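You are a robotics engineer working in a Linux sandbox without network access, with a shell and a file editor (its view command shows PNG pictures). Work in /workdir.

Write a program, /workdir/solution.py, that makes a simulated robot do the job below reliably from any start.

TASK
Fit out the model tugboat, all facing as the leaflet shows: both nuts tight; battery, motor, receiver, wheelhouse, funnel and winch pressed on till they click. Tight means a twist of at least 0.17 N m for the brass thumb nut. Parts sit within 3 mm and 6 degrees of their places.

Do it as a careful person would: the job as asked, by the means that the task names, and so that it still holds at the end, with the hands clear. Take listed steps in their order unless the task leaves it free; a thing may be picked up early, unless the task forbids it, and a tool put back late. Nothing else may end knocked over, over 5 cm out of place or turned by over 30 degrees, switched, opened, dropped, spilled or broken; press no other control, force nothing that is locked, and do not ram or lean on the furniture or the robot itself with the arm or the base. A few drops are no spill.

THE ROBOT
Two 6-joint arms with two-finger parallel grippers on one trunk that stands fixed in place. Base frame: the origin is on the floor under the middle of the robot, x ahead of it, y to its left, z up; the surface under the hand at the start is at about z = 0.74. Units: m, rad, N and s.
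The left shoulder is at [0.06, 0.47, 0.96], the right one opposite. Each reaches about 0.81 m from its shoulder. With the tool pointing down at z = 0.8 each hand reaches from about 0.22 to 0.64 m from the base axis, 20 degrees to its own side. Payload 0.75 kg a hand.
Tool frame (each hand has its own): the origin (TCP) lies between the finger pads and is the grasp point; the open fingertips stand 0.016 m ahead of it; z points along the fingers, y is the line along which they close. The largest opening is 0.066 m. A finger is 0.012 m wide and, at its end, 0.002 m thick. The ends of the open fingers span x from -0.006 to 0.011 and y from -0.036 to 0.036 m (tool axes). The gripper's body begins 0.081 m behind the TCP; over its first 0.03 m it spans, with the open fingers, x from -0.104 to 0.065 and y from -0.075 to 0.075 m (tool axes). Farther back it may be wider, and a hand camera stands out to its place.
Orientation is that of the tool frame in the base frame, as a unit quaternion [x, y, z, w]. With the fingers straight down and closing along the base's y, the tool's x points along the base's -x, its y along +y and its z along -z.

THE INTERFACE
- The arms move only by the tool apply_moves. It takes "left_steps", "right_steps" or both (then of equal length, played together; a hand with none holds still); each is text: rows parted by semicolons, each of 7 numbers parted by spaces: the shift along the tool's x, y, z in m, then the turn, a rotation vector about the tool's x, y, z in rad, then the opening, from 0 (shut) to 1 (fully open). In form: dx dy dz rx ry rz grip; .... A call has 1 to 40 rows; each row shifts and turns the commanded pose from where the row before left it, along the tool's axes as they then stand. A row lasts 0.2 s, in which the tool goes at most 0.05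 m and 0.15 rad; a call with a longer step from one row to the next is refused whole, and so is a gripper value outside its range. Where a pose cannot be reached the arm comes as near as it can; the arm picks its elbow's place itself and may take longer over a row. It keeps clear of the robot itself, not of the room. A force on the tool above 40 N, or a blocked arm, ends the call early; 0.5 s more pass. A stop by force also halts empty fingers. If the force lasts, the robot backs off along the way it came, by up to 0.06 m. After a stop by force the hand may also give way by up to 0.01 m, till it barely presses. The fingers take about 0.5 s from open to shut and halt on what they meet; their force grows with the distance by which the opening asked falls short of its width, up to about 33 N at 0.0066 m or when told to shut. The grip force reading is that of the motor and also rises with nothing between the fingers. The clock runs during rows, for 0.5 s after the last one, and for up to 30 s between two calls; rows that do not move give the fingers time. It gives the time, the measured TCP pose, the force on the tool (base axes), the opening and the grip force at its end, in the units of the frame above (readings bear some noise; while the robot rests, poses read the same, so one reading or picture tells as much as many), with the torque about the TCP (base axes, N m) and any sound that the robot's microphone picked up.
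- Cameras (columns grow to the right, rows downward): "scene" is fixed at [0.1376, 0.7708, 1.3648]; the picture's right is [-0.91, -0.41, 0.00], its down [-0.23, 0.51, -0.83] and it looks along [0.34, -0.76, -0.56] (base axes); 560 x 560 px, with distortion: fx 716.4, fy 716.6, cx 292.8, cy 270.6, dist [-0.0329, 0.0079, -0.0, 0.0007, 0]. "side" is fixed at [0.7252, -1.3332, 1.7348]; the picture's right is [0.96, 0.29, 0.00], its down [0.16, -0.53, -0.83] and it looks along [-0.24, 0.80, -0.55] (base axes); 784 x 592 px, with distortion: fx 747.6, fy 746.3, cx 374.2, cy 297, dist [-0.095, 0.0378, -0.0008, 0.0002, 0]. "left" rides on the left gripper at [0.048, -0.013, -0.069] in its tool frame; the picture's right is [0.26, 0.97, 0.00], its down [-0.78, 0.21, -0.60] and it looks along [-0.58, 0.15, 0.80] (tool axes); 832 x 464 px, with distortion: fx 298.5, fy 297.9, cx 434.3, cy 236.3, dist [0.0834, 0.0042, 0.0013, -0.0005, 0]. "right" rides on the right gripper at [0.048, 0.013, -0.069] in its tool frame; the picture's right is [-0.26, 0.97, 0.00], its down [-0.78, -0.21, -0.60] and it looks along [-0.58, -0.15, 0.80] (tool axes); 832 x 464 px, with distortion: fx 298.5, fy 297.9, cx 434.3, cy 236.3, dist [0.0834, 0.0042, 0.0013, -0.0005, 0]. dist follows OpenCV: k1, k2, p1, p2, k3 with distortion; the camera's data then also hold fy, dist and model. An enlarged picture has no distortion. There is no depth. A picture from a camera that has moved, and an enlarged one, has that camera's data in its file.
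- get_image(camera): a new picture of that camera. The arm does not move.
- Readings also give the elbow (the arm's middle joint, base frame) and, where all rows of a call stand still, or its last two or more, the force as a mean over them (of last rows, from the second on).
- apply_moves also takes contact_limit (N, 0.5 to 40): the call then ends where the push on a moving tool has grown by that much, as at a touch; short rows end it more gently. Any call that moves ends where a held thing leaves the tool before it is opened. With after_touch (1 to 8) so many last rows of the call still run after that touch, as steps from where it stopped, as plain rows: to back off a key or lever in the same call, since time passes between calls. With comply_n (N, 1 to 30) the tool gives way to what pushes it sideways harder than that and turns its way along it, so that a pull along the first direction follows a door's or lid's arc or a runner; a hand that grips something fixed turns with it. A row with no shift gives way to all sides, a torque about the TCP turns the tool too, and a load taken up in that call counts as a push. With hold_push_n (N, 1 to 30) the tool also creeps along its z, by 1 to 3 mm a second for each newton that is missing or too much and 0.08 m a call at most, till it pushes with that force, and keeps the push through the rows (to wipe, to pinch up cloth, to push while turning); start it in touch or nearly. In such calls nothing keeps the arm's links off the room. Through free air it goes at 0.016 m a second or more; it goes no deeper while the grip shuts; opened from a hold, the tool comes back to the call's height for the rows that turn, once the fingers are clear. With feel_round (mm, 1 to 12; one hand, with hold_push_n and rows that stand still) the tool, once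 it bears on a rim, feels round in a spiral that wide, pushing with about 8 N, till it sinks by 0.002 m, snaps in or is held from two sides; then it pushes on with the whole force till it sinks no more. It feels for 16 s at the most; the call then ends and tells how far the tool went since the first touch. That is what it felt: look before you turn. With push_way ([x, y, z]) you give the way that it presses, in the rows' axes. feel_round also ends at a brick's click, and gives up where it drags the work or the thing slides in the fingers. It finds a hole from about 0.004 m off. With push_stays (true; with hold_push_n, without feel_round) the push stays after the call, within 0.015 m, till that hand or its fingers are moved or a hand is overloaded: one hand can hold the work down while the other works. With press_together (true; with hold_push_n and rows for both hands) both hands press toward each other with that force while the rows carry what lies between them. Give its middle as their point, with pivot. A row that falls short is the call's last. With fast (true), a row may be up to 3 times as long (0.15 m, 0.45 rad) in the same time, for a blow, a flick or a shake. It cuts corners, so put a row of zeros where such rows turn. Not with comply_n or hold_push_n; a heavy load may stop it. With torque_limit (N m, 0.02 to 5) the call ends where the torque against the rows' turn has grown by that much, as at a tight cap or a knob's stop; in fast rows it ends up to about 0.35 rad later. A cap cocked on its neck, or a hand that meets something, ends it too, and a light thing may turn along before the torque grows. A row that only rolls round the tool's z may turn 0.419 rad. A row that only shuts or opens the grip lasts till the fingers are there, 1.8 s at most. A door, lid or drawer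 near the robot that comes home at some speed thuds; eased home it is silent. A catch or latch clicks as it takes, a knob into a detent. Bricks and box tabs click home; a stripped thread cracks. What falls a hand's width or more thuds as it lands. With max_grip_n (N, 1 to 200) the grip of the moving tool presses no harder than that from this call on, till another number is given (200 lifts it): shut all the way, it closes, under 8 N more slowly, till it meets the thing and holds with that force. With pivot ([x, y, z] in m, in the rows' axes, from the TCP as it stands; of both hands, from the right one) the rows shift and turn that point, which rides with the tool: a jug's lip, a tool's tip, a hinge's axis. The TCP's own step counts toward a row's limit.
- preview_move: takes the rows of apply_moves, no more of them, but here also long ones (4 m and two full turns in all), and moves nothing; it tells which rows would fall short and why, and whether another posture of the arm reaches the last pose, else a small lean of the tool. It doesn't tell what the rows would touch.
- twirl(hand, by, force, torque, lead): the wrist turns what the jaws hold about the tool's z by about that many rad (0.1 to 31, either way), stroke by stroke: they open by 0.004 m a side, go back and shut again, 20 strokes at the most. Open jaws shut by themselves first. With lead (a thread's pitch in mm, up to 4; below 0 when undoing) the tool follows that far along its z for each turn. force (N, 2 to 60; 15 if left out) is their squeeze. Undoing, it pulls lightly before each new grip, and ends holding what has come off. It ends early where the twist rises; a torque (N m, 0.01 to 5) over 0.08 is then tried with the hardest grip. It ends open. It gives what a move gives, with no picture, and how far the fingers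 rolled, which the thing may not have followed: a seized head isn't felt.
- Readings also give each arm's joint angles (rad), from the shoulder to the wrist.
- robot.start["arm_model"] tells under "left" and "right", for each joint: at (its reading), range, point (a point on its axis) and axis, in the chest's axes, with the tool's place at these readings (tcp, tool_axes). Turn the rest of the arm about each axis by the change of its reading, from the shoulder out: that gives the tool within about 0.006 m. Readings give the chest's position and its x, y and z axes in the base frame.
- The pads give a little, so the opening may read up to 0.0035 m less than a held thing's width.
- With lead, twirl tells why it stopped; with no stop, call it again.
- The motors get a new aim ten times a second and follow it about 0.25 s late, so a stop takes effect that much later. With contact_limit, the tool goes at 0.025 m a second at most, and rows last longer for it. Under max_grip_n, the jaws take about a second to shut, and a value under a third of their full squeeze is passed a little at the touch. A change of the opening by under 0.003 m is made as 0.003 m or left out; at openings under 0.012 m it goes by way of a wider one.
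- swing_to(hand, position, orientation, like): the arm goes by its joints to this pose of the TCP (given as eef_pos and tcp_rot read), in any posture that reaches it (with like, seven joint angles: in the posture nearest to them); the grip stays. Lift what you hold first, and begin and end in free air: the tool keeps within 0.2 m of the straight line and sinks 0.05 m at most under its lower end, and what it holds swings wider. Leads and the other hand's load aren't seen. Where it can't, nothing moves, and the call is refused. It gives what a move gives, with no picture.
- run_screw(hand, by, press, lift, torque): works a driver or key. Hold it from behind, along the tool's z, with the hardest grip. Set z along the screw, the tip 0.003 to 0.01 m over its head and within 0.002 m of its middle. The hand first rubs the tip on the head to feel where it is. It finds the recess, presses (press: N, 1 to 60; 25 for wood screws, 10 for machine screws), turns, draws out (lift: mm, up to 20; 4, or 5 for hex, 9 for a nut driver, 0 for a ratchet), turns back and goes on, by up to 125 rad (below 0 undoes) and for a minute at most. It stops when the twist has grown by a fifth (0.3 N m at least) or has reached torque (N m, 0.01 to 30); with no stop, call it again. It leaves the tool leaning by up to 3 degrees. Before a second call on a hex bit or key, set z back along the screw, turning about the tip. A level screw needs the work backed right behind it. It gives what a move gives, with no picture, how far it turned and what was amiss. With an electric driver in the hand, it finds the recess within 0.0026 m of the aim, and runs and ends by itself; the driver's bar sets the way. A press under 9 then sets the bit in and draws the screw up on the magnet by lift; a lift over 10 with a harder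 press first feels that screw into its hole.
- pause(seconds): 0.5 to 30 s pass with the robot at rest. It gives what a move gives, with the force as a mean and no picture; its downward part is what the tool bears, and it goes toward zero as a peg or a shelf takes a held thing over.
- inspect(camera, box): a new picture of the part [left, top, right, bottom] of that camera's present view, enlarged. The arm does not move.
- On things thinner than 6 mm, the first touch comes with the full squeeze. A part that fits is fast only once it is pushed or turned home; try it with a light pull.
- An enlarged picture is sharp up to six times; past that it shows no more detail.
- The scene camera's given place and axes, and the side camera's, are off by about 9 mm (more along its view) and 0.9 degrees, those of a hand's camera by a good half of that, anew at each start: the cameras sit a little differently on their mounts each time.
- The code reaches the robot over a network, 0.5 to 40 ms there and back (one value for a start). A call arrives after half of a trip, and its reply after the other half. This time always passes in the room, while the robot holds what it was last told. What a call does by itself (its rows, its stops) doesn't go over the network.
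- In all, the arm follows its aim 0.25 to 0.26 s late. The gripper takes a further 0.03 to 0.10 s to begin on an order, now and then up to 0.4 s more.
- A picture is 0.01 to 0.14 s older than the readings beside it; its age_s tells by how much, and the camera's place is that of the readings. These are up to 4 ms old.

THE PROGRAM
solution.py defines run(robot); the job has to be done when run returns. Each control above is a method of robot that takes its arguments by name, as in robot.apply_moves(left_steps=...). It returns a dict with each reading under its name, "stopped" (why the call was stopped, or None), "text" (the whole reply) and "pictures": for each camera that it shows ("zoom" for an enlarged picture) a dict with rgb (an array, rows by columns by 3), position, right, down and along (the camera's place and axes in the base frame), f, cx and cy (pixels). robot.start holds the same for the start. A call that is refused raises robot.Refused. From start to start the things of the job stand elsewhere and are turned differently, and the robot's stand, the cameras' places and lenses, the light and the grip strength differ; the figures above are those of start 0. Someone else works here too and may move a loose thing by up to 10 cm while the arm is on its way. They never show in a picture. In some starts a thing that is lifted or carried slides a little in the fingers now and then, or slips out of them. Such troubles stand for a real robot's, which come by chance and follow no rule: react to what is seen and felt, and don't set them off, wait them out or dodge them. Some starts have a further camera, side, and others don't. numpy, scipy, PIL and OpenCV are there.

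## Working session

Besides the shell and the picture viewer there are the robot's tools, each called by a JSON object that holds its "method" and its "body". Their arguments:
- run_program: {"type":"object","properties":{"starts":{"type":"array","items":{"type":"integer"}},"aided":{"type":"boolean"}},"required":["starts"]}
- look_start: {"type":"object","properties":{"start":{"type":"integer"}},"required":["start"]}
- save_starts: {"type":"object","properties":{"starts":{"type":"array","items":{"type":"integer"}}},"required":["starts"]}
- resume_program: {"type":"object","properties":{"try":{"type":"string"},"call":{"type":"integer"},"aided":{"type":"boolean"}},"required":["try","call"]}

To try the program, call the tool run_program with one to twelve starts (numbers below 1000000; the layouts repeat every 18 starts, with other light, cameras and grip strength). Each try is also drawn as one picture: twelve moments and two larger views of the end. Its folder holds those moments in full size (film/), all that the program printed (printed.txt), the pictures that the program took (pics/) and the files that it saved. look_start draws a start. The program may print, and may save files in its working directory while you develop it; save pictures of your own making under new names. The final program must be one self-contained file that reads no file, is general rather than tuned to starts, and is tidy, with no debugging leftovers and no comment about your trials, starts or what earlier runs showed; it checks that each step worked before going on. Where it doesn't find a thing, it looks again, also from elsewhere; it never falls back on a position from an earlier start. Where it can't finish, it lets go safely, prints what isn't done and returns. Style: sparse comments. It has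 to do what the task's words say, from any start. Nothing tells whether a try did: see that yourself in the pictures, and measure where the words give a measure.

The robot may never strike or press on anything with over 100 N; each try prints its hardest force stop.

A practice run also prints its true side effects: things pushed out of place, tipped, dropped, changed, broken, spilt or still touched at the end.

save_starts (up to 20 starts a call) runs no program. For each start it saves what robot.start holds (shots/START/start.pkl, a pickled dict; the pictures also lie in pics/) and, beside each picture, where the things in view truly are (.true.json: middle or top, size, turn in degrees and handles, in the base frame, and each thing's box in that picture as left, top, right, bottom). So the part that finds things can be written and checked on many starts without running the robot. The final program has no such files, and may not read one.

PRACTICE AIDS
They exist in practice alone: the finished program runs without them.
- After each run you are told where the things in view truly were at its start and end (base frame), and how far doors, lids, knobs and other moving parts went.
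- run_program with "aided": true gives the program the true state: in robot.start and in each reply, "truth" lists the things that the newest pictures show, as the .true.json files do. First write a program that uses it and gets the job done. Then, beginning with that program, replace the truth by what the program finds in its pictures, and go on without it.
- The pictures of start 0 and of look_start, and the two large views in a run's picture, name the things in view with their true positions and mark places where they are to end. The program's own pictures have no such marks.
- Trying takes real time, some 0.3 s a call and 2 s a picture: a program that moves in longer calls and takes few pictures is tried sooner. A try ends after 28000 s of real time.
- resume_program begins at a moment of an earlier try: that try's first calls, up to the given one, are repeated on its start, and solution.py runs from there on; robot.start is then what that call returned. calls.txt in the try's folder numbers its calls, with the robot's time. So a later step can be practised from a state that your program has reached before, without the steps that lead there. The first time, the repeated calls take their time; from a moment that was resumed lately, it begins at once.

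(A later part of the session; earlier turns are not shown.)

```bash
cd /workdir; cat src/f_boat.py src/g_parts.py src/j_plan.py
```

```text
# ---------------------------------------------------------------- the boat (mm, x toward the stern)

TABLE = 0.74
HALF_OUTLINE = np.array([(-168, 0), (-165.5, 6.3), (-158.3, 16.5), (-146.7, 27.7), (-132.9, 37.4), (-115.5, 45.9),
                         (-98.2, 51.4), (-75.3, 55.1), (-52.3, 56), (86.6, 56), (103, 54.6), (122.2, 48.9),
                         (137.1, 40.1), (148, 29.9), (156.6, 15.4), (159.2, 0)])
OUTLINE = np.vstack([HALF_OUTLINE, HALF_OUTLINE[-2:0:-1] * [1, -1]])
FLOOR_Z, RIM_Z, STUD_X, STUD_TOP, PLATE_Z, ROOF_Z = 38, 82, 125, 96, 3, 21


def inset(outline, d):
    t = np.roll(outline, -1, 0) - outline
    n = t[:, ::-1] * [1, -1] / norm(t)[:, None]
    m = n + np.roll(n, 1, 0)
    return outline + d * m / norm(m)[:, None]


def walls(*rings):
    return [np.vstack([level(ring[[k - 1, k]], z) for ring, z in rings]) for k in range(len(OUTLINE))]


def cradle(x, y, length, width, top, arm):
    out = []
    for s in (-1, 1):
        out.append(box(x + s * length, x + s * (length + 2.9), y - width - 2.9, y + width + 2.9, FLOOR_Z, top))
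        out += [box(x + s * (length - arm), x + s * length, y + r * width, y + r * (width + 2.9), FLOOR_Z, top)
                for r in (-1, 1)]
    return out


def key(x, length, width, foot, top, bevel=0.9):
    return np.vstack([box(x - length, x + length, -width, width, foot, top - bevel),
                      box(x - length + bevel, x + length - bevel, bevel - width, width - bevel, top, top)[::2]])


def peg(x, y, r, foot, top, bevel=0.9, n=24):
    return lathe((x, y, 0), [(r, foot), (r, top - bevel), (r - bevel, top)], n=n)


def hull_model():
    inner = inset(OUTLINE, 3.3)
    floor, bilge = inner * [0.95, 0.92], OUTLINE * [0.95, 0.92]
    under = inset(floor, -1)
    solids = paint(FRAME, *cradle(-37, 0, 28.5, 15.5, 41.8, 14.3), *cradle(95.1, 20, 12, 6.5, 45.7, 6))
    for s in (-1, 1):
        solids += paint(FRAME, *cradle(-28, s * 34, 22.5, 7.5, 42.8, 11.3))
        solids += paint(FLOOR, lathe((s * STUD_X, 0, 0), [(7, FLOOR_Z), (7, RIM_Z)]))
        solids += paint(STEEL, peg(s * STUD_X, 0, 3, RIM_Z, STUD_TOP, 1))
        solids += paint(BRASS, peg(-19, s * 6, 1.9, FLOOR_Z, 45.5, n=12))
    solids += paint(BLACK, key(-91, 2.85, 8.85, FLOOR_Z, 43.7), key(37, 8.85, 4.85, FLOOR_Z, 43.7))
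    solids += paint(BRASS, np.vstack([circle((72.8, 0, 50.1), 2.7, 0, 12), circle((115.4, 0, 38.2), 2.7, 0, 12)]))
    solids += paint(WOOD, box(-133, 128, -58, 58, 0, 9.2))
    blanks = paint(FLOOR, np.vstack([level(under, FLOOR_Z), level(floor, FLOOR_Z - 1)]))
    blanks += paint(HULL_RED, np.vstack([level(bilge, FLOOR_Z - 0.5), level(OUTLINE * [0.85, 0.6], 16)]))
    blanks += paint(BLACK, *walls((OUTLINE, RIM_Z), (inner, RIM_Z), (bilge, FLOOR_Z), (under, FLOOR_Z)))
    blanks += paint(LINING, *walls((inner, RIM_Z - 0.05), (floor, FLOOR_Z), (under, FLOOR_Z)))
    return Model(solids, [level(OUTLINE, RIM_Z), level(inner, RIM_Z), level(floor, FLOOR_Z)], blanks)


def deck_model():
    outer, inner = inset(OUTLINE, -0.4), inset(OUTLINE, 2.6)
    solids = paint(CREAM, box(-75, 69, -22, 22, PLATE_Z - 1, ROOF_Z), key(-51, 9.4, 6.3, ROOF_Z, 29, 0.2),
                   peg(3, 0, 4.3, ROOF_Z, 29, 0.2), key(49.3, 2.6, 7.6, ROOF_Z, 29, 0.2))
    for s in (-1, 1):
        solids += paint(DARK, *[lathe((x, 0, 14.4), [(2.7, s * 21), (2.7, s * 22.4)], 1, 12) for x in range(-58, 53, 22)])
        solids += paint(BLACK, lathe((s * STUD_X, 0, 0), [(3.25, PLATE_Z - 0.2), (3.25, PLATE_Z + 0.02)]))
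    blanks = paint(GREEN, np.vstack([level(outer, 0), level(outer, PLATE_Z)]))
    blanks += paint(BLACK, *walls((outer, PLATE_Z), (inner, PLATE_Z), (outer, 8.8), (inner, 8.8)))
    return Model(solids, [level(outer, 8.8), level(inner, 8.8), level(inner, PLATE_Z), level(outer, 0)], blanks)


# ---------------------------------------------------------------- the parts (mm, z from the foot)

def wheelhouse_solids():
    solids = paint(WHITE, box(-19, 19, -19, 19, 0, 32.3), block(-21.6, 21.6, 21.6, 32.3, 35, 1.5))
    solids += paint(BRASS, roller(39.2, 4.3, -15.7, -6.1, 0.6, 0, 12)) + paint(DOOR, box(18, 19.3, -6.1, 6.1, 1.7, 26.3))
    for c in (-11.5, 0, 11.5):
        solids += paint(DARK, box(-19.3, -18, c - 4.5, c + 4.5, 19.3, 28.6),
                        *(box(c - 4.5, c + 4.5, s * 18, s * 19.3, 19.3, 28.6) for s in (-1, 1)))
    return solids


class Kind:
    """A sort of part. Seats are places in the hull's axes; depth is how far it sinks into one.
    A grip is (way of closing in degrees, width, the contact's middle, height of the fingertips).
    Turns are the angles by which it may be turned and look the same."""

    def __init__(self, name, model, seats, depth, grips, turns=(0,), clicks=False):
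        self.name, self.model, self.depth, self.clicks = name, model, depth * MM, clicks
        self.seats = [shift(*np.multiply(seat, MM)) for seat in seats]
        self.grips, self.turns = grips, np.array([flat((0, 0, 0), turn * DEG) for turn in turns])
        self.round = len(turns) > 2
        self.height = model.high[:, 2].max()
        self.crown = UP * 200 * (1 - model.entry(UP * 200, np.zeros((1, 3)))[0])
        self.radius = norm(model.points[:, :2]).max()
        self.shell = surface(model.points, 10 * MM)


HULL = Kind('hull', hull_model(), [], 0, [(90, 5, (x, y, 75), 67) for x in (-22, 18) for y in (-53.6, 53.6)])
ANY_WAY, TOP_Z = range(0, 360, 15), RIM_Z + ROOF_Z
BAR = Kind('ballast bar', Model(paint(LEAD, block(-22, 22, 7, 0, 16, 1))),
           [(-28, 34, FLOOR_Z), (-28, -34, FLOOR_Z)], 4.8, [(0, 44, (0, 0, 11), 7.5), (90, 14, (0, 0, 10), 5)], (0, 180))
BATTERY = Kind('battery', Model(paint(YELLOW, block(-28, 28, 15, 0, 28.2, 4))
                                + paint(BLACK, block(12.8, 23.2, 15.15, 10.4, 28.35, 4))),
               [(-37, 0, FLOOR_Z)], 3.8, [(90, 30, (0, 0, 16), 8), (0, 56, (0, 0, 16), 8)], clicks=True)
MOTOR = Kind('motor', Model(paint(BLACK, box(-17, 17, -13, 13, 0, 11.3), roller(19, 10.3, -21, -17.5, 0.6, 0))
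                            + paint(STEEL, roller(19, 12, -18, 18, 3, 0)) + paint(RED, roller(19, 4.05, 18, 31, 0.7, 0, 12))),
             [(37, 0, FLOOR_Z)], 5.7, [(90, 26, (0, 0, 9), 4), (0, 50, (5, 0, 19), 9)], clicks=True)
SERVO = Kind('servo', Model(paint(BLUE, box(-11.5, 11.5, -6, 6, 0, 21.7), peg(5.5, 0, 4.8, 21.7, 27, 0.6))
                            + paint(WHITE, box(3, 8, -10, 10, 27, 29))),
             [(95.1, 20, FLOOR_Z)], 7.7, [(0, 23, (0, 0, 16), 11), (90, 12, (-6, 0, 15), 10)])
RECEIVER = Kind('receiver', Model(paint(RED, block(-11, 11, 16, 0, 15.6, 1.5)) + paint(BLACK, box(-5.9, 5.9, -9.9, 9.9, 15, 16))),
                [(-91, 0, FLOOR_Z)], 5.7, [(90, 32, (0, 0, 9), 4), (0, 22, (0, 0, 9), 4)], (0, 180), True)
DECK = Kind('deck', deck_model(), [(0, 0, RIM_Z)], STUD_TOP - RIM_Z, [(90, 44, (0, 0, 14), 7)])
NUT = Kind('thumb nut', Model(paint(BRASS, drum(12.5, 4, 16), drum(7, 0, 4)) + paint(DARK, drum(3.3, 15, 16.02))),
           [(-STUD_X, 0, RIM_Z + PLATE_Z), (STUD_X, 0, RIM_Z + PLATE_Z)], STUD_TOP - RIM_Z - PLATE_Z,
           [(90, 25, (0, 0, 10), 5)], ANY_WAY)
WHEELHOUSE = Kind('wheelhouse', Model(wheelhouse_solids()), [(-51, 0, TOP_Z)], 8,
                  [(90, 41, (0, 0, 33), 20), (0, 41, (0, 0, 33), 20)], clicks=True)
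FUNNEL = Kind('funnel', Model([(drum(13, a, b), colour) for a, b, colour in
                               ((0, 20, ORANGE), (20, 28, WHITE), (28, 34, ORANGE), (34, 42, BLACK))]),
              [(3, 0, TOP_Z)], 8, [(90, 26, (0, 0, 26), 18)], ANY_WAY, True)
WINCH = Kind('winch', Model(paint(BLACK, box(-10, 10, -14, 14, 0, 9.3), *(lathe((0, 0, 16.8), [(9, s * 9.5), (9, s * 11.5)], 1) for s in (-1, 1)))
                            + paint(ROPE, lathe((0, 0, 16.8), [(6, -9.5), (6, 9.5)], 1))),
             [(49.3, 0, TOP_Z)], 8, [(90, 28, (0, 0, 7), 3.5), (0, 20, (0, 0, 7), 3.5)], (0, 180), True)
KINDS = (BAR, BATTERY, MOTOR, SERVO, RECEIVER, DECK, NUT, WHEELHOUSE, FUNNEL, WINCH)
SMALL = [kind for kind in KINDS if kind is not DECK]


# ---------------------------------------------------------------- grasps and ways

GAP = 4 * MM
PLATFORM_X, PLATFORM_Z = 0.168, 0.845
SKEWS = (0, -10, 10, -20, 20, -30, 30)
DETOUR = 4.0


class Thing:
    """Its seat is its pose in the hull's axes once it is fitted."""

    seat = None

    def __init__(self, kind, T):
        self.kind, self.model, self.T = kind, kind.model, T


class Grasp:
    """A tool pose in a part's axes. A skewed one turns the part square as the fingers shut."""

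    def __init__(self, kind, grip, turn, tilt, skew):
        way, width, (x, y, z), tip = grip
        depth = z - tip
        self.contact = np.array([x, y, max(z, tip + depth * np.cos(tilt) + 5 * abs(np.sin(tilt)))]) * MM
        self.point = shift(*(TIP - UP * depth * MM))
        self.T, square = (upright(self.contact, (way - 90) * DEG + turn + s, tilt) @ inv(self.point) for s in (skew, 0))
        self.tip, self.width, self.tilt, self.skew = tip * MM, width * MM, tilt, skew
        self.opening = (width / np.cos(skew) + 18 * abs(np.tan(skew))) * MM + 2 * GAP
        clear = kind.model.room(apply(self.T, BODY_POINTS) - UP * 4 * MM).min() > 3 * MM
        fits = kind not in SMALL or abs(span(kind.model, square) - self.width) < 2.5 * MM
        self.cost = (tilt / 0.6) ** 2 + (skew / 0.2) ** 2 if clear and fits else np.inf


@functools.cache
def grasps(kind, skew):
    return [Grasp(kind, grip, turn, tilt * DEG, skew * DEG) for grip in kind.grips
            for turn in (0, np.pi) for tilt in range(-50, 51, 5)]


class Planner:
    """Weighs the ways of moving one thing among the others."""

    def __init__(self, arms, table, thing, things):
        self.arms, self.table, self.thing, self.kind = arms, table, thing, thing.kind
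        self.others = [other for other in things if other is not thing and (thing.seat is None or other.seat is None)]

    def room(self, tools, opening, load=np.zeros((0, 3))):
        """The least distance of the hand and the points of its load from all else, for each tool pose."""
        P = np.float32(np.vstack([load, hand_points(opening)]) @ tools[:, :3, :3].transpose(0, 2, 1) + tools[:, None, :3, 3])
        free = np.minimum(self.table.room(P), np.maximum(P[..., 0] - PLATFORM_X, P[..., 2] - PLATFORM_Z))
        least = np.minimum(free.min(1), P[:, -len(BODY_POINTS):, 2].min(1) - TABLE - 8 * MM)
        least[P[..., 2].min(1) < TABLE + 2 * MM] = 0
        for other in self.others:
            if norm(tools[:, :2, 3] - other.T[:2, 3]).min() < other.kind.radius + 0.22:
                near = P[..., 2] < other.T[2, 3] + other.kind.height + 2 * MM
                near[near] = norm(P[near][:, :2] - other.T[:2, 3]) < other.kind.radius + 25 * MM
                np.minimum.at(least, np.nonzero(near)[0], other.model.room(apply(inv(other.T), P[near] - UP * 1.5 * MM)))
        return least

    def heights(self, arm, way):
        """How high the hand has to be on a way for it and its load to pass over everything."""
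        levels = np.arange(TABLE + 0.02, TRAVEL + 0.03, 0.01)
        tools = np.repeat(way[:, None], len(levels), 1)
        tools[..., 2, 3] = levels - 16 * MM
        free = self.room(arm.chain.within(tools).reshape(-1, 4, 4), arm.width, apply(arm.grip, self.kind.shell))
        needed = np.where(free.reshape(len(way), -1) < 15 * MM, levels + 0.01, TABLE).max(1)
        needed = np.maximum(needed, np.maximum(np.r_[needed[1:], 0], np.r_[0, needed[:-1]]))
        return np.minimum(np.maximum.accumulate(needed), np.maximum.accumulate(needed[::-1])[::-1])

    def judge(self, arm, choice, poses):
        """The cost of each grasp at each of the thing's poses; infinite where it cannot be had."""
        tools = poses[:, None] @ np.array([grasp.T for grasp in choice])
        openings = np.array([grasp.opening for grasp in choice])
        cost = np.array([grasp.cost for grasp in choice]) + 3 * np.exp(-np.maximum(arm.chain.slack(tools), 0) / 0.02)
        cost[~(arm.chain.allows(tools) & arm.chain.allows(raised(tools, 0.05)) & (openings <= FULL_OPEN))] = np.inf
        for opening in set(openings):
            which = np.argwhere(np.isfinite(cost) & (openings == opening))
            for k in range(0, len(which), 200):
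                some = tuple(which[k:k + 200].T)
                free = self.room(tools[some], opening)
                cost[some] += np.where(free > 0, 4 * np.exp(-np.abs(free) / 0.004), np.inf)
        return cost

    def judge_seat(self, arm, choice, seat):
        """Parts are best pressed on straight from above, and nuts can only be turned so."""
        poses = seat @ self.kind.turns
        tilt = np.arccos(np.clip([-(seat @ grasp.T)[2, 2] for grasp in choice], -1, 1))
        return self.judge(arm, choice, poses) + (tilt / (0.05 if self.kind is NUT else 0.2)) ** 2

    def spare(self, poses):
        """How much bare table is left round the thing at each of the poses."""
        corner, grid = self.thing.model.relief
        cells = np.argwhere(grid[::4, ::4, 1] < 2 * MM) * 4
        P = level(corner[:2] + cells * MM, 2 * MM) @ poses[:, :3, :3].transpose(0, 2, 1) + poses[:, None, :3, 3]
        return np.min([clearance(self.others, P), self.table.room(P), self.table.at(self.table.edge, P) + self.kind.radius / 8], (0, 2))

    def stands(self, near):
        """Poses on free stretches of the table, by place and yaw."""
        places = [p for p in plan_grid(0.036).reshape(-1, 3) if 0.22 < p[0] < 0.6 and abs(p[1] - near[1]) < 0.36]
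        yaws = np.array([flat((0, 0, 0), yaw * DEG) for yaw in range(0, 360, 30)])
        poses = np.array([flat(p) @ yaws for p in places])
        return poses[[self.spare(row).min() > 12 * MM for row in poses]].reshape(-1, 12, 4, 4)

    def picks(self):
        """For each arm and square grasp: the least cost of taking the thing so, and the skew and turn for it."""
        poses = flat(self.thing.T[:3, 3], yaw_of(self.thing.T)) @ self.kind.turns
        skews = SKEWS if self.kind in SMALL and not self.kind.round else (0,)
        cost = np.array([[self.judge(arm, grasps(self.kind, skew), poses) for skew in skews] for arm in self.arms])
        return cost.transpose(0, 3, 1, 2)

    def choose(self, picks, onward):
        total = picks + onward[:, :, None, None]
        arm, grasp, skew, turn = np.unravel_index(total.argmin(), total.shape)
        if np.isinf(total.min()):
            raise Trouble(f'no grasp on the {self.kind.name} leads on')
        chosen = grasps(self.kind, SKEWS[skew])[grasp]
        log('plan', self.kind.name, self.arms[arm].side, 'w', round(chosen.width / MM), 'tilt', round(chosen.tilt / DEG), 'skew', SKEWS[skew], 'cost', round(picks[arm, grasp, skew, turn], 1), round(onward[arm, grasp], 1))
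        self.thing.T = self.thing.T @ self.kind.turns[turn]
        return self.arms[arm], chosen

    def toward(self, seat):
        """The arm and grasp with which to begin the way to a seat, if need be by way of stands on the table."""
        choice, picks = grasps(self.kind, 0), self.picks()
        onward = direct = np.array([self.judge_seat(arm, choice, seat).min(0) for arm in self.arms])
        self.poses, self.rest = np.zeros((0, 4, 4)), np.zeros(0)
        if (picks.min((2, 3)) + direct).min() > picks.min() + direct.min() + DETOUR and self.kind in SMALL:
            stands = self.stands(seat[:3, 3])
            self.poses = stands.reshape(-1, 4, 4)
            cost = np.array([self.judge(arm, choice, self.poses) for arm in self.arms])
            for _ in range(2):
                rest = (cost + onward[:, None]).min((0, 2)).reshape(stands.shape[:2])
                self.rest = DETOUR + (np.repeat(rest.min(1), 12) if self.kind.round else rest.ravel())
                onward = np.minimum(direct, (cost + self.rest[:, None]).min(1))
        return self.choose(picks, onward)

    def next_place(self, arm, grasp, seat):
        """Where to put the thing as it now sits in the fingers, and whether that is its seat."""
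        actual = copy.copy(grasp)
        actual.T, actual.cost, actual.opening = inv(arm.grip), 0, grasp.width + 2 * GAP
        direct = self.judge_seat(arm, [actual], seat)[:, 0]
        detour = np.r_[self.judge(arm, [actual], self.poses)[:, 0] + self.rest, np.inf]
        log('onward', round(direct.min(), 1), round(detour.min(), 1))
        if min(direct.min(), detour.min()) == np.inf:
            return None, False
        if direct.min() < detour.min():
            return self.kind.turns[direct.argmin()], True
        return self.poses[detour.argmin()], False

    def to_table(self, poses, costs):
        """The arm, grasp and pose for a move to one of the poses."""
        total = np.array([self.judge(arm, grasps(self.kind, 0), poses) for arm in self.arms]) + costs[:, None]
        arm, grasp = self.choose(self.picks(), total.min(1))
        return arm, grasp, poses[total[self.arms.index(arm), :, grasps(self.kind, 0).index(grasp)].argmin()]
```

```bash
cd /workdir; cat src/k_scene.py src/l_hands.py
```

```text
# ---------------------------------------------------------------- what is known of the table

SURVEY = ((0.28, 0.1, 1.0, 0, 15), (0.3, 0.12, 0.98, -70, 10), (0.3, 0.0, 1.0, 0, 0), (0.42, 0.1, 1.0, -60, 10),
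          (0.45, 0.1, 0.98, 60, 0), (0.5, 0.15, 1.0, 0, 20), (0.52, 0.2, 0.98, -90, 0), (0.52, 0.3, 1.0, 0, 15),
          (0.4, 0.3, 1.0, 0, 20), (0.3, 0.3, 1.0, 0, 10))
STILL = spread(1, 1, 1, 0.1, 0.1, 0.3)


class Scene:
    def __init__(self, robot):
        self.robot = robot
        self.arms = [Arm(robot, side) for side in ('left', 'right')]
        self.sightings, self.things, self.busy = [], [], None

    def use(self, arm):
        """Parks the other arm."""
        if arm is not self.busy:
            for other in self.arms:
                if other is not arm:
                    other.travel(upright((0.27, np.sign(other.chain.shoulder[1]) * 0.5, 1.02)))
            self.busy = arm

    def learn(self, view, place, found):
        self.sightings.append(Sighting(view.arm.calibration, view.q, place, found))
        adjust([arm.calibration for arm in self.arms], self.sightings)

    def survey(self):
        views = []
        for arm in self.arms:
            self.use(arm)
            side = np.sign(arm.chain.shoulder[1])
            for x, y, z, yaw, pitch in SURVEY:
                arm.travel(upright((x, side * y, z), side * yaw * DEG, pitch * DEG))
                views.append(arm.picture())
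        return views

    def search(self, kind, pattern, views, height, foot=0.0):
        best = None
        for T in match(pattern, views, height, foot, keep=4):
            view = max(views, key=lambda v: visible(v, apply(T, kind.model.points[::10]))[1].sum())
            found = settle(kind.model, [view], inv(camera(view)) @ T, doubt(view, T, spread(3, 3, 1, 0.1, 0.1, 2)),
                           own_fingers(view))
            if best is None or found.support > best[0].support:
                best = found, view, T
        return best

    def confirm(self, kind, place, view):
        found = settle(kind.model, [view], inv(camera(view)) @ place.T, doubt(view, place.T, STILL), own_fingers(view))
        if found.support > 0.35 and found.count > 40:
            self.learn(view, place, found)

    def calibrate(self, views):
        """Finds the deck and the hull, and from them where the hands and their cameras truly are."""
        P, deck = plan_grid(0.01), None

        def green(view):
            tone, weight = flatten(view, P)
            return weight.any() and ((greenness(tone, weight) > 0.5) * weight).sum()

        for arm in self.arms:
            own = sorted((v for v in views if v.arm is arm), key=green, reverse=True)
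            for view in own[::4]:
                mount = arm.calibration.mount
                cov = adjoint(mount) @ arm.calibration.cov[9:, 9:] @ adjoint(mount).T + SHAKE
                self.learn(view, None, settle(fingers(round(view.width, 4)), [view], inv(mount), cov))
            found, view, T = self.search(DECK, DECK_PATTERN, own[:1], PLATE_Z * MM)
            deck = deck or Place(T)
            self.learn(view, deck, found)
            for view in own[1:]:
                self.confirm(DECK, deck, view)
        found, best, T = self.search(HULL, HULL_PATTERN, views, RIM_Z * MM)
        hull = Place(T)
        self.learn(best, hull, found)
        for view in views:
            if view is not best:
                self.confirm(HULL, hull, view)
        self.hull, self.deck = Thing(HULL, hull.T), Thing(DECK, deck.T)
        self.hull.seat = np.eye(4)
        self.things += [self.hull, self.deck]

    def look_at(self, spot, earlier=()):
        """A steep, clear view of a spot, from elsewhere than the earlier ones."""
        options = []
        for arm in self.arms:
            mount = arm.calibration.mount
            for yaw, pitch in itertools.product(range(0, 360, 20), range(-50, 21, 10)):
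                T = upright((0, 0, 0), yaw * DEG, pitch * DEG)
                eye, sight = apply(T, mount[:3, 3]), T[:3, :3] @ mount[:3, :3] @ (0, -0.2, 1)
                T[:3, 3] = spot - eye + sight * (TRAVEL + eye[2] - spot[2]) / sight[2]
                eye += T[:3, 3]
                if arm.chain.allows(T):
                    back = inv(self.hull.T)
                    hidden = np.isfinite(HULL.model.entry(apply(back, eye), apply(back, spot[None]), 0.02)[0][0])
                    used = sum(np.exp(-norm(camera(view)[:3, 3] - eye) / 0.06) for view in earlier)
                    options.append((-sight[2] / norm(sight) - 0.3 * hidden - 0.3 * used + 0.03 * (arm is self.busy), arm, T))
        if not options:
            raise Trouble('a place is out of sight')
        _, arm, T = max(options, key=lambda o: o[0])
        self.use(arm)
        arm.opening = FULL_OPEN
        arm.travel(T)
        view = arm.picture()
        view.spot = spot
        find_ground(view, self.things)
        return view

    def look_behind_hull(self, views):
        spots = [p for p in apply(self.hull.T, level(inset(OUTLINE, -45), 5) * MM) if p[0] > self.hull.T[0, 3] + 0.07]
        for _ in range(3):
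            seen = sum(worth(view, np.array(spots), self.things)[1] for view in views)
            if seen.min() < 1.5:
                views.append(self.look_at(spots[seen.argmin()], views))

    def find_parts(self, views):
        """Finds every small part; doubtful ones get a closer look."""
        for view in views:
            find_ground(view, self.things)
        self.look_behind_hull(views)
        table = Table(views, self.things)
        found = recognise(views, table.spots, table, self.things)
        for _ in range(6):
            doubts = [rival for kind in SMALL for rival in self.doubtful(kind, len(kind.seats), found, views[len(SURVEY) * 2:])]
            if not doubts:
                break
            spot = doubts[0][:3, 3]
            log('doubt', np.round(spot, 3))
            views.append(self.look_at(spot, views))
            found = [f for f in found if norm(f[2][:3, 3] - spot) > 0.04]
            found += recognise(views, table.spots[norm(table.spots - spot) < 0.03], table, self.things)
            found.sort(key=lambda f: -f[0])
        log('found', ' '.join(f'{kind.name[:3]}{score * 100:.0f}' for score, kind, _ in found))
        for kind in SMALL:
            self.things += [Thing(kind, T) for _, other, T in found if other is kind][:len(kind.seats)]
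        self.table = Table(views, self.things)

    @staticmethod
    def doubtful(kind, count, found, looks):
        """Poses of the last part of a kind and of its rival, if it is close and they have had no look yet."""
        pair = [f for f in found if f[1] is kind][count - 1:count + 1]
        if len(pair) < 2 or pair[0][0] > pair[1][0] + 0.07:
            return []
        return [T for _, _, T in pair if all(norm(look.spot - T[:3, 3]) > 0.03 for look in looks)]

    def in_sight(self, view, *but):
        """All that may hide a thing from the view, in the camera's axes."""
        back = inv(camera(view))
        others = [(t.model, back @ t.T) for t in self.things if t not in but and norm((back @ t.T)[:3, 3]) < 0.4]
        return others + own_fingers(view)

    def locate(self, view, thing, cov):
        """Corrects a thing's pose from a view; tells how well it fitted."""
        found = settle(thing.model, [view], inv(camera(view)) @ thing.T, doubt(view, thing.T, cov), self.in_sight(view, thing))
        log('locate', thing.kind.name, round(found.support, 2), found.count, fm(gap(thing.T, camera(view) @ found.T)))
        return found


# ---------------------------------------------------------------- taking and placing

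LYING = spread(2.5, 2.5, 0.5, 0.3, 0.3, 4)
NUDGED = spread(4, 4, 0.7, 0.2, 0.2, 1.5)
GRIPPED = spread(0.7, 0.7, 0.2, 0.6, 0.6, 1)
SLID = spread(3, 3, 3, 5, 5, 5)
SEATED = spread(1.5, 1.5, 1.5, 2, 2, 2)


def laid(T):
    return flat((*T[:2, 3], TABLE), yaw_of(T))


class Hands(Scene):
    def planner(self, thing):
        return Planner(self.arms, self.table, thing, self.things)

    def move_boat(self, T):
        for thing in self.things:
            if thing.seat is not None:
                thing.T = T @ thing.seat

    def see_boat(self, view, cov=NUDGED):
        self.move_boat(laid(self.hull.T))
        base = self.hull if self.deck.seat is None else self.deck
        found = self.locate(view, base, cov)
        if found.support < 0.4:
            raise Lost(self.hull)
        self.move_boat(camera(view) @ found.T @ inv(base.seat))

    def see_lying(self, view, thing):
        if thing.seat is not None:
            return self.see_boat(view)
        thing.T = laid(thing.T)
        if thing.kind in SMALL:
            others = [other for other in self.things if other is not thing]
            find_ground(view, self.things)
            spots = thing.T[:3, 3] + level(np.indices((19, 19)).reshape(2, -1).T - 9, 0) * 2 * MM
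            score = likeness([thing.model], [view], spots, others)[:, 0]
            spot, yaw = np.unravel_index(score.argmax(), score.shape)
            log('likeness', thing.kind.name, round(score.max(), 2))
            turned = flat(spots[spot], yaw * 2 * np.pi / BEARINGS) @ thing.kind.turns
            turned = turned[np.argmin([abs(gap(thing.T, T)[5]) for T in turned])]
            if score.max() < 0.25:
                raise Lost(thing)
            thing.T = flat(spots[spot], yaw_of(thing.T if thing.kind.round else turned))
        found = self.locate(view, thing, LYING if thing.kind in SMALL else NUDGED)
        if found.support < 0.3:
            raise Lost(thing)
        thing.T = camera(view) @ found.T

    def find_again(self, thing):
        """Looks for a thing round the place where it was last known, then over the whole table."""
        spot, views = laid(thing.T)[:3, 3], []
        others = [other for other in self.things if other is not thing]
        for radius in (0.12, 0.2, 1.0):
            if radius < 1:
                for _ in range(2):
                    views.append(self.look_at(spot, views))
            else:
                views += self.survey()
            if thing.kind in SMALL:
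                for view in views:
                    find_ground(view, others)
                table = Table(views, others)
                spots = table.spots[norm(table.spots - spot) < radius]
                found = [(score, T) for score, kind, T in recognise(views, spots, table, others) if kind is thing.kind]
                log('again', found[:2])
                if found and found[0][0] > 0.38:
                    thing.T = found[0][1]
                    return
            else:
                base = self.deck if self.deck.seat is not None else thing
                pattern, height = (DECK_PATTERN, PLATE_Z) if base is self.deck else (HULL_PATTERN, RIM_Z)
                found, view, _ = self.search(base.kind, pattern, views, height * MM, 0 if base.seat is None else base.seat[2, 3])
                log('again', found.support, found.count)
                if found.support > 0.5:
                    base.T = camera(view) @ found.T
                    if base.seat is not None:
                        self.move_boat(base.T @ inv(base.seat))
                    return
        raise Trouble(f'the {thing.kind.name} is not to be found')

    def see_held(self, view):
        """Measures how the held part sits in the fingers."""
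        arm, thing = view.arm, view.arm.held
        mount = arm.calibration.mount
        firm, slid = (settle(thing.model, [view], inv(mount) @ grip, cov, self.in_sight(view, thing))
                      for grip, cov in ((arm.first_grip, GRIPPED), (arm.grip, SLID)))
        log('held', thing.kind.name, round(firm.support, 2), firm.count, fm(gap(arm.first_grip, mount @ firm.T)), 'slid', round(slid.support, 2), slid.count, fm(gap(arm.first_grip, mount @ slid.T)))
        arm.grip = mount @ firm.T
        if slid.support > firm.support + 0.07:
            arm.grip = arm.first_grip = mount @ slid.T
        thing.T = arm.T @ arm.grip

    def approach(self, arm, thing, grasp):
        """Hovers over a thing; False if it turns out to lie otherwise than was planned for."""
        self.use(arm)
        planned = thing.T
        arm.opening = min(grasp.opening + 16 * MM, FULL_OPEN)
        arm.travel(raised(planned @ grasp.T, thing.kind.height - grasp.tip + 25 * MM))
        view = arm.picture()
        self.see_lying(view, thing)
        show(self, view, 'lying', [thing])
        off = gap(planned, thing.T)
        return norm(off[:2]) < 9 * MM and abs(off[5]) < 14 * DEG

    def take(self, arm, thing, grasp, planner):
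        T = flat(thing.T[:3, 3], yaw_of(thing.T))
        goal, wide = T @ grasp.T, min(grasp.opening + 8 * MM, FULL_OPEN)
        arm.opening = wide if planner.room(goal[None], wide)[0] > 3 * MM else grasp.opening
        arm.lower(goal, grasp.point, 1.8 * MM, thing.kind.height - grasp.tip)
        arm.open(0)
        log('shut', arm.width, grasp.width, fm(gap(goal, arm.T)))
        if abs(arm.width + MM - grasp.width) > 3 * MM:
            arm.open(grasp.opening)
            arm.rise(0.05)
            raise Trouble(f'the fingers missed the {thing.kind.name}')
        arm.grip = inv(arm.T) @ T @ flat(grasp.contact, grasp.skew) @ flat(-grasp.contact)
        arm.grip[1, 3] -= apply(arm.grip, grasp.contact)[1]
        arm.held, arm.grasp, arm.home, arm.first_grip = thing, grasp, T, arm.grip

    def lift(self, arm):
        arm.rise(0.03)
        view = arm.picture()
        self.see_held(view)
        show(self, view, 'held', [arm.held])

    def carry(self, arm, T):
        arm.travel(T @ inv(arm.grip), functools.partial(self.planner(arm.held).heights, arm), 0.022)

    def let_go(self, arm):
        arm.held.T, arm.held = arm.T @ arm.grip, None
        arm.open(arm.grasp.width + 2 * GAP)
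        arm.rise(0.05)

    def set_down(self, arm, T):
        self.carry(arm, raised(T, 0.025))
        arm.lower(raised(T, 2 * MM) @ inv(arm.grip), arm.grip, 3 * MM)
        arm.push(2, rest=4)
        log('set', fm(gap(T, arm.T @ arm.grip)), arm.force)
        self.let_go(arm)

    def drag(self, arm, way):
        """Slides the held boat over the table."""
        start = arm.T
        arm.play([arm.unstick()], rest=0)
        for share in np.minimum(np.arange(1, norm(way) / 0.025 + 3) * 0.025 / norm(way), 1):
            left = (shift(*way * share) @ start - arm.T)[:3, 3] * [1, 1, 0.5]
            log('   drag', np.round(left / MM, 1), arm.force)
            if norm(left) > 4 * MM and not arm.play(line(arm.aim, shift(*left) @ arm.aim, 0.006)):
                break
        self.move_boat(laid(arm.T @ arm.grip @ inv(arm.held.seat)))

    def hover(self, arm, seat):
        """Carries the held part to just over its seat, and measures both."""
        kind = arm.held.kind
        heights = [kind.depth + 14 * MM]
        if seat[2, 3] < RIM_Z * MM:
            heights.insert(0, (STUD_TOP + 10) * MM - seat[2, 3])
        for height in heights:
            if height is heights[0]:
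                self.carry(arm, raised(self.hull.T @ seat, height))
            else:
                arm.descend(raised(self.hull.T @ seat, height) @ inv(arm.grip))
            view = arm.picture()
            self.see_held(view)
            if kind is not DECK:
                self.see_boat(view)
            show(self, view, 'hover', [arm.held, self.hull if self.deck.seat is None else self.deck])

    def insert(self, arm, seat):
        """Sets the held part onto its seat, feeling for it if need be; tells whether it sank in."""
        kind, goal = arm.held.kind, self.hull.T @ seat

        def on_rim():
            log('at', fm(gap(goal, arm.held.T)), arm.force)
            return gap(goal, arm.held.T)[2] > kind.depth - 1.4 * MM and not arm.snapped

        arm.snapped = False
        arm.lower(raised(goal, kind.depth + 2 * MM) @ inv(arm.grip), arm.grip, 0.6 * MM)
        on_rim()
        arm.push(3, rest=5)
        if on_rim():
            arm.push(5, feel_round=4)
        return not on_rim()

    def press(self, arm, forces=(14, 22, 27)):
        for force in forces:
            if not arm.snapped:
                arm.push(force, rest=6)
                log('pressed', force, np.round(arm.T[:3, 3] / MM, 1), arm.force)

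    def press_from_above(self, arm, thing, R):
        """Presses a part home with the shut fingertips of a tool turned as R."""
        goal = pose(R, apply(thing.T, thing.kind.crown)) @ shift(*-TIP)
        arm.opening = 0
        arm.travel(raised(goal, 0.025), lambda way: 0)
        arm.lower(raised(goal, 3 * MM), shift(*TIP), 1.5 * MM)
        self.press(arm, (4, 14, 22, 27, 30))
        arm.opening = 0.03
        arm.rise(0.05)

    def inspect_seat(self, arm, thing, seat):
        """How far the part lies from its seat, in mm and degrees."""
        view = arm.picture()
        if thing.kind is not DECK:
            self.see_boat(view)
        thing.T = self.hull.T @ seat
        found = self.locate(view, thing, SEATED)
        thing.T = camera(view) @ found.T
        show(self, view, 'seated', [thing, self.hull])
        off = gap(self.hull.T @ seat, thing.T)
        return found.support > 0.25 and norm(off[:3]) < 3 * MM and norm(off[3:]) < 6 * DEG
```

```bash
cd /workdir; cat src/m_job.py dev/lib.py dev/harness.py; cat L.sh m.py
```

```text
# ---------------------------------------------------------------- the job

NEAR = 0.372
ALL_SEATS = np.array([raised(seat, kind.height / 2) for kind in KINDS for seat in kind.seats])


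class Job(Hands):
    def ease(self, T):
        """By how much the hardest seat of a hull at T is within reach from straight above."""
        tools = np.array([upright(p) for p in (T @ ALL_SEATS)[:, :3, 3]])
        return np.max([arm.chain.slack(raised(tools, 0.05)) for arm in self.arms], 0).min()

    def free_way(self, *ignored):
        """How the hull can be drawn toward the robot."""
        planner = self.planner(self.hull)
        planner.others = [other for other in planner.others if other not in ignored]
        steps = np.arange(0, max(self.hull.T[0, 3] - NEAR, 0) + MM, 4 * MM)
        spare = planner.spare(np.array([shift(-d, 0, 0) @ laid(self.hull.T) for d in steps]))
        free = np.logical_and.accumulate(spare >= min(9 * MM, spare[0] - MM))
        return np.array([-steps[free].max(), 0, 0])

    def clear_deck(self):
        """Lays the loose deck along the table's edge."""
        planner, T = self.planner(self.deck), laid(self.deck.T)
        square = yaw_of(T) + wrap(2 * (yaw_of(self.hull.T) - yaw_of(T))) / 2
        poses = np.array([flat((x, T[1, 3] + y, TABLE), yaw) for x in np.arange(0.243, T[0, 3], 0.005)
                          for y in np.arange(-0.06, 0.061, 0.02) for yaw in (yaw_of(T), square)]).reshape(-1, 4, 4)
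        poses = poses[planner.spare(poses) > 5 * MM] if len(poses) else poses
        front = np.array([apply(S, DECK.model.points)[:, 0].max() for S in (T, *poses)])
        if front.min() < front[0] - 0.01:
            arm, grasp, place = planner.to_table(poses, 150 * front[1:] + 10 * np.abs(poses[:, 1, 3] - T[1, 3]))
            if self.approach(arm, self.deck, grasp):
                self.take(arm, self.deck, grasp, planner)
                self.lift(arm)
                self.set_down(arm, place)
                self.see_lying(arm.picture(), self.deck)

    def make_room(self):
        """Draws the hull into easy reach, as far as the other things let it."""
        way = self.free_way()
        if self.deck.seat is None and self.ease(shift(*way) @ self.hull.T) < 0.012 and self.free_way(self.deck)[0] < way[0] - 0.012:
            self.clear_deck()
            way = self.free_way()
        if norm(way) > (0.03 if self.ease(self.hull.T) > 0.012 else 0.01):
            log('room', np.round(way, 3), round(self.ease(self.hull.T), 3), round(self.ease(shift(*way) @ self.hull.T), 3))
            handle = self.hull if self.deck.seat is None else self.deck
            planner = self.planner(handle)
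            arm, grasp, _ = planner.to_table((shift(*way) @ handle.T)[None], np.zeros(1))
            if self.approach(arm, handle, grasp):
                self.take(arm, handle, grasp, planner)
                self.drag(arm, way)
                self.let_go(arm)
                self.see_boat(arm.picture(), NUDGED * 4)

    def choose(self, kind, seat):
        """Of the loose parts of a kind, the one that lies most toward this seat's end or side."""
        loose = [thing for thing in self.things if thing.kind is kind and thing.seat is None]
        toward = self.hull.T[:3, :3] @ (seat - np.mean(kind.seats, 0))[:3, 3]
        return max(loose, key=lambda thing: thing.T[:3, 3] @ toward)

    def advance(self, thing, seat):
        """Takes a part one move nearer to its seat."""
        planner = self.planner(thing)
        arm, grasp = planner.toward(laid(self.hull.T) @ seat)
        if thing.kind is DECK:
            self.use(arm)
            arm.opening = FULL_OPEN
            arm.travel(raised(self.hull.T @ seat @ grasp.T, 0.04))
            self.see_boat(arm.picture())
        if not self.approach(arm, thing, grasp):
            return
        self.take(arm, thing, grasp, planner)
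        self.lift(arm)
        place, final = planner.next_place(arm, grasp, self.hull.T @ seat)
        if not final:
            return self.set_down(arm, arm.home if place is None else place)
        seat = seat @ place
        for _ in range(4):
            self.hover(arm, seat)
            checkpoint(self, 'over', thing, seat, arm)
            if self.insert(arm, seat):
                return self.fasten(arm, thing, seat)
            arm.rise(0.04)

    def fasten(self, arm, thing, seat):
        R = arm.T[:3, :3]
        self.press(arm, (14, 22, 27) if thing.kind.clicks else (6,))
        self.let_go(arm)
        placed = self.inspect_seat(arm, thing, seat)
        if thing.kind.clicks and not arm.snapped:
            self.press_from_above(arm, thing, R)
            placed = self.inspect_seat(arm, thing, seat) and arm.snapped
        if not placed:
            raise Trouble('not placed')
        thing.seat = seat
        self.move_boat(self.hull.T)

    def free_hands(self):
        for arm in self.arms:
            if arm.held and arm.held.seat is None:
                self.set_down(arm, arm.home)
            elif arm.held:
                self.let_go(arm)

    def fit(self, kind, seat):
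        thing, lost = self.choose(kind, seat), None
        for _ in range(12):
            try:
                self.free_hands()
                if lost:
                    self.find_again(lost)
                    lost = None
                self.make_room()
                self.advance(thing, seat)
                if thing.seat is not None:
                    return
            except Lost as trouble:
                log('LOST', trouble)
                lost = trouble.thing
            except Trouble as trouble:
                log('TROUBLE', trouble)
                raise
        raise Trouble(f'the {kind.name} is not fitted')
import os; os.environ.setdefault("OPENBLAS_NUM_THREADS","1")
import glob,pickle,sys,time
for _f in sorted(glob.glob('/workdir/src/[a-y]*_*.py')): exec(compile(open(_f).read(),_f,'exec'),globals())
from plot import panel,grid
def overlay(view,items,others=(),pitch=3,sc=1):
    im=cv2.resize(view.rgb[:,:,::-1].copy(),None,fx=sc,fy=sc,interpolation=cv2.INTER_CUBIC)
    for k,(m,T) in enumerate(items):
        if not len(m.ends): continue
        o=Outline(m,view,T,list(others)+[x for j,x in enumerate(items) if j!=k],pitch=pitch)
        for u in (o.place(T)[0]+0.5)*sc-0.5:
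            cv2.circle(im,(int(u[0]*16),int(u[1]*16)),8,[(0,255,0),(255,0,255),(0,255,255),(255,255,0)][k%4],-1,cv2.LINE_AA,4)
    return im
def lab(im,t):
    cv2.putText(im,str(t),(5,15),0,0.5,(0,0,0),3); cv2.putText(im,str(t),(5,15),0,0.5,(0,255,255)); return im
def fm(d): return np.round(np.asarray(d)/[MM,MM,MM,DEG,DEG,DEG],2)
np.set_printoptions(suppress=True,linewidth=200)
def readT(r,h): return pose(Rotation.from_quat(r[h+'_tcp_rot']).as_matrix(),r[h+'_eef_pos'])
def param_fit(build,p0,shots,sig=None,reaches=(6,4,3,3,2,2),cov=None,fixed=(),quiet=False):
    """shots: dicts with views, T (model in camera), optional args, prior, cov, others."""
    p=dict(p0); keys=[k for k in p if k not in fixed]; sig=sig or {}
    def pts(p,a):
        b=build(p,*a); return np.vstack([*(x for x,_ in b[0]),*b[1]])*MM
    for it,reach in enumerate(reaches):
        cache={}; data=[]
        for si,s in enumerate(shots):
            for v,a in zip(s['views'],s.get('args',[()]*99)):
                if a not in cache:
                    V=pts(p,a); cache[a]=Model(*build(p,*a)),np.stack([(pts({**p,k:p[k]+0.01},a)-V)/0.01 for k in keys],-1)
                m,dV=cache[a]
                o=Outline(m,v,s['T'],s.get('others',()),pitch=5)
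                if len(o.P)<4: continue
                uv,n=o.place(s['T']); g=o.slopes(s['T'],uv,n)
                e=m.ends[o.edge]; dP=dV[e[:,1]]*(1-o.t)[:,None,None]+dV[e[:,0]]*o.t[:,None,None]
                data.append((si,np.c_[np.einsum('na,nak->nk',g,dP),g,np.cross(o.P,g)],*o.measure(uv,n,reach)))
        K=len(keys); N=K+6*len(shots); d=np.zeros(N)
        for sg in np.geomspace(reach*.7,max(reach*.25,.8),5):
            A=np.zeros((N,N)); b=np.zeros(N); sup=[]
            for si,J,of,st in data:
                ix=np.r_[:K,K+6*si:K+6*si+6]; r,w=associate(of,st,J@d[ix],sg); sup.append(w.mean()); shots[si]['support']=w.mean(); w=w/(8*sg*sg)
                A[np.ix_(ix,ix)]+=(J.T*w)@J; b[ix]+=(J.T*w)@r
            for i,k in enumerate(keys):
                A[i,i]+=1/sig.get(k,1.5)**2; b[i]-=(p[k]+d[i]-p0[k])/sig.get(k,1.5)**2
            for si,s in enumerate(shots):
                ix=np.r_[K+6*si:K+6*si+6]; S=np.linalg.inv(s.get('cov',cov if cov is not None else spread(10,10,10,3,3,3))); A[np.ix_(ix,ix)]+=S
                b[ix]-=S@(d[ix]+(gap(s['prior'],s['T']) if 'prior' in s else 0))
            d+=np.linalg.solve(A,b)
        for i,k in enumerate(keys): p[k]+=d[i]
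        for si,s in enumerate(shots): s['T']=nudge(s['T'],d[K+6*si:K+6*si+6])
    sd=np.sqrt(np.diag(np.linalg.inv(A)))
    if not quiet: print('support %.3f'%np.mean(sup),', '.join('%s=%.2f'%(k,p[k])+('(%.1f)'%sd[i] if sd[i]>.25 else '') for i,k in enumerate(keys)))
    return p
LOGF=[None]
def log(*a):
    t=' '.join(str(x) for x in a)
    if LOGF[0] is None: print(t)
    else: LOGF[0].write(t+'\n'); LOGF[0].flush()
def show(job,view,name,things=None,sc=1.5):
    if LOGF[0] is None: return
    back=inv(camera(view)); items=[(t.model,back@t.T) for t in (things or job.things) if t.kind.name!='other']
    cv2.imwrite(f'o{job.robot.n:03d}_{name}.jpg',overlay(view,items,own_fingers(view),sc=sc,pitch=4))
CHECK=[lambda *a:None]
def checkpoint(*a): CHECK[0](*a)
from lib import *
import lib,os,json,io
NAMES=dict(bar=BAR,pack=BATTERY,motor=MOTOR,servo=SERVO,receiver=RECEIVER,deck=DECK,nut=NUT,wheelhouse=WHEELHOUSE,funnel=FUNNEL,winch=WINCH,hull=HULL)
SHIFT={'hull':.0044,'deck':.0044,'motor':-.006}
def truth_things(k):
    out={}
    for f in glob.glob(f'/workdir/shots/{k%18}/pics/*.true.json'):
        for t in json.load(open(f))['things']: out[(t['name'],*t['centre'])]=t
    L=[]
    for t in out.values():
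        n=t['name'].split()[-1]; T=flat((*t['centre'][:2],.74),t['yaw']*DEG)
        if 'crown' in t['name'] or n not in NAMES:
            s=np.array(t['size'])*500; L.append(Thing(Kind('other',Model(paint(WOOD,box(-s[0],s[0],-s[1],s[1],0,2*s[2]))),[],0,[]),T)); continue
        L.append(Thing(NAMES[n],T@shift(SHIFT.get(n,0),0,0)))
    return L
def start_no(): return int(os.path.basename(os.getcwd()).split('start')[1].split('_')[0])
class Proxy:
    def __init__(s,robot,n=0): s.robot,s.n,s.start,s.Refused,s.rec=robot,n,robot.start,robot.Refused,[]
    def __getattr__(s,name):
        f=getattr(s.robot,name)
        def call(**k):
            s.n+=1; r=f(**k)
            extra=[l for l in r.get('text','').split('\n') if not l.startswith(('left','right','chest','clock','truth','stops so'))] if name not in('get_image','inspect') else []
            if r.get('stopped') or extra: log(f'  #{s.n}',name,{a:b for a,b in k.items() if 'steps' not in a and a not in('position','orientation','push_way')},'|',' '.join(extra)[:400])
            if name=='get_image' and 'truth' in r: s.truth=r['truth']
            return r
        return call
SHARED={f'{k.name}':k for k in NAMES.values()}; SHARED.update({f'm{k.name}':k.model for k in NAMES.values()})
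def save(job,name):
    ids={id(v):k for k,v in SHARED.items()}; ids[id(job.robot)]='robot'
    class P(pickle.Pickler):
        def persistent_id(s,o): return ids.get(id(o))
    for a in job.arms: a.reply={k:v for k,v in a.reply.items() if k!='pictures'}
    job.views=None
    with open(f'{name}.pkl','wb') as f: P(f).dump((job.robot.n,job))
    log('== checkpoint',name,'call',job.robot.n)
def load(path,robot=None):
    px=Proxy(robot) if robot else None
    class U(pickle.Unpickler):
        def persistent_load(s,k): return px if k=='robot' else SHARED[k]
    n,job=U(open(path,'rb')).load()
    if px: px.n=n
    return job
def openlog(): lib.LOGF[0]=open('log.txt','w')
def aid(job,k):
    L=truth_things(k); H=[t for t in L if t.kind is HULL][0]; off=shift(*(job.hull.T[:3,3]-H.T[:3,3]))
    for t in L:
        if t.kind not in(HULL,DECK): t.T=off@t.T; job.things.append(t)
def _vget(s): return {k:v for k,v in s.__dict__.items() if k not in('blurs','fields','tone','relative','clutter')}
View.__getstate__=_vget
def _cp(job,name,thing,seat,arm):
    job.now=(thing,seat,arm); save(job,f'{name}_{job.robot.n}')
lib.CHECK[0]=_cp
def true_rel(job,kind):
    L=getattr(job.robot,'truth',[]); L=L['things'] if isinstance(L,dict) else L
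    H=[t for t in L if t['name'].endswith('hull')]
    if not H: return
    H=flat((*H[0]['centre'][:2],.74),H[0]['yaw']*DEG)@shift(.0044,0,0)
    for t in L:
        n=t['name'].split()[-1]
        if NAMES.get(n) is kind and 'crown' not in t['name']:
            T=inv(H)@flat((*t['centre'][:2],t['foot_top_z'][0]),t['yaw']*DEG)@shift(SHIFT.get(n,0),0,0); s=min(kind.seats,key=lambda s:norm((s-T)[:3,3]))
            if norm((s-T)[:3,3])<.05: log('TRUE',kind.name,fm(gap(s,T))[[0,1,2,5]],'tilt',t['tilt'])
def steps(job,kinds):
    for kind in kinds:
        for seat in kind.seats:
            if any(t.kind is kind and t.seat is not None and norm((t.seat-seat)[:3,3])<.01 for t in job.things): continue
            log('=====',kind.name,'call',job.robot.n,'t',round(time.time()-T0)); job.fit(kind,seat); true_rel(job,kind); save(job,f'done_{job.robot.n}')
T0=time.time()
#!/bin/bash
# compact log: L.sh run pattern
grep -hE "^(=====|plan|room|TRUE|LOST|TROUBLE|again|misfit|onward|doubt|TIGHT|RIGHT|DONE)|#[0-9]+ " runs/$1/log.txt | grep -v "^ *\[" | sed -e 's/apply_moves //; s/the commanded pose.*//; s/ballast //; s/stopped in row/stop/; s/tool went since the first touch//; s/it sank and bears again, or is held from two sides/sank/' -e "s/{'hold_push_n': \([0-9]*\)}/p\1/; s/{'hold_push_n': 5, 'feel_round': 4}/feel/" | cut -c1-${2:-130} | awk '/^=====/{printf "\n"} {printf "%s | ", $0}' | tr -s ' '; echo
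import sys,cv2,glob; sys.path.insert(0,'dev')
from plot import grid
n=int(sys.argv[1]); sc=float(sys.argv[2]); fs=sys.argv[3:]
ims=[cv2.resize(cv2.imread(f),None,fx=sc,fy=sc,interpolation=cv2.INTER_AREA) for f in fs]
for im,f in zip(ims,fs): cv2.putText(im,f.split('/')[-1],(5,15),0,.5,(0,255,255))
cv2.imwrite('v/a.png',grid(ims,n))
```

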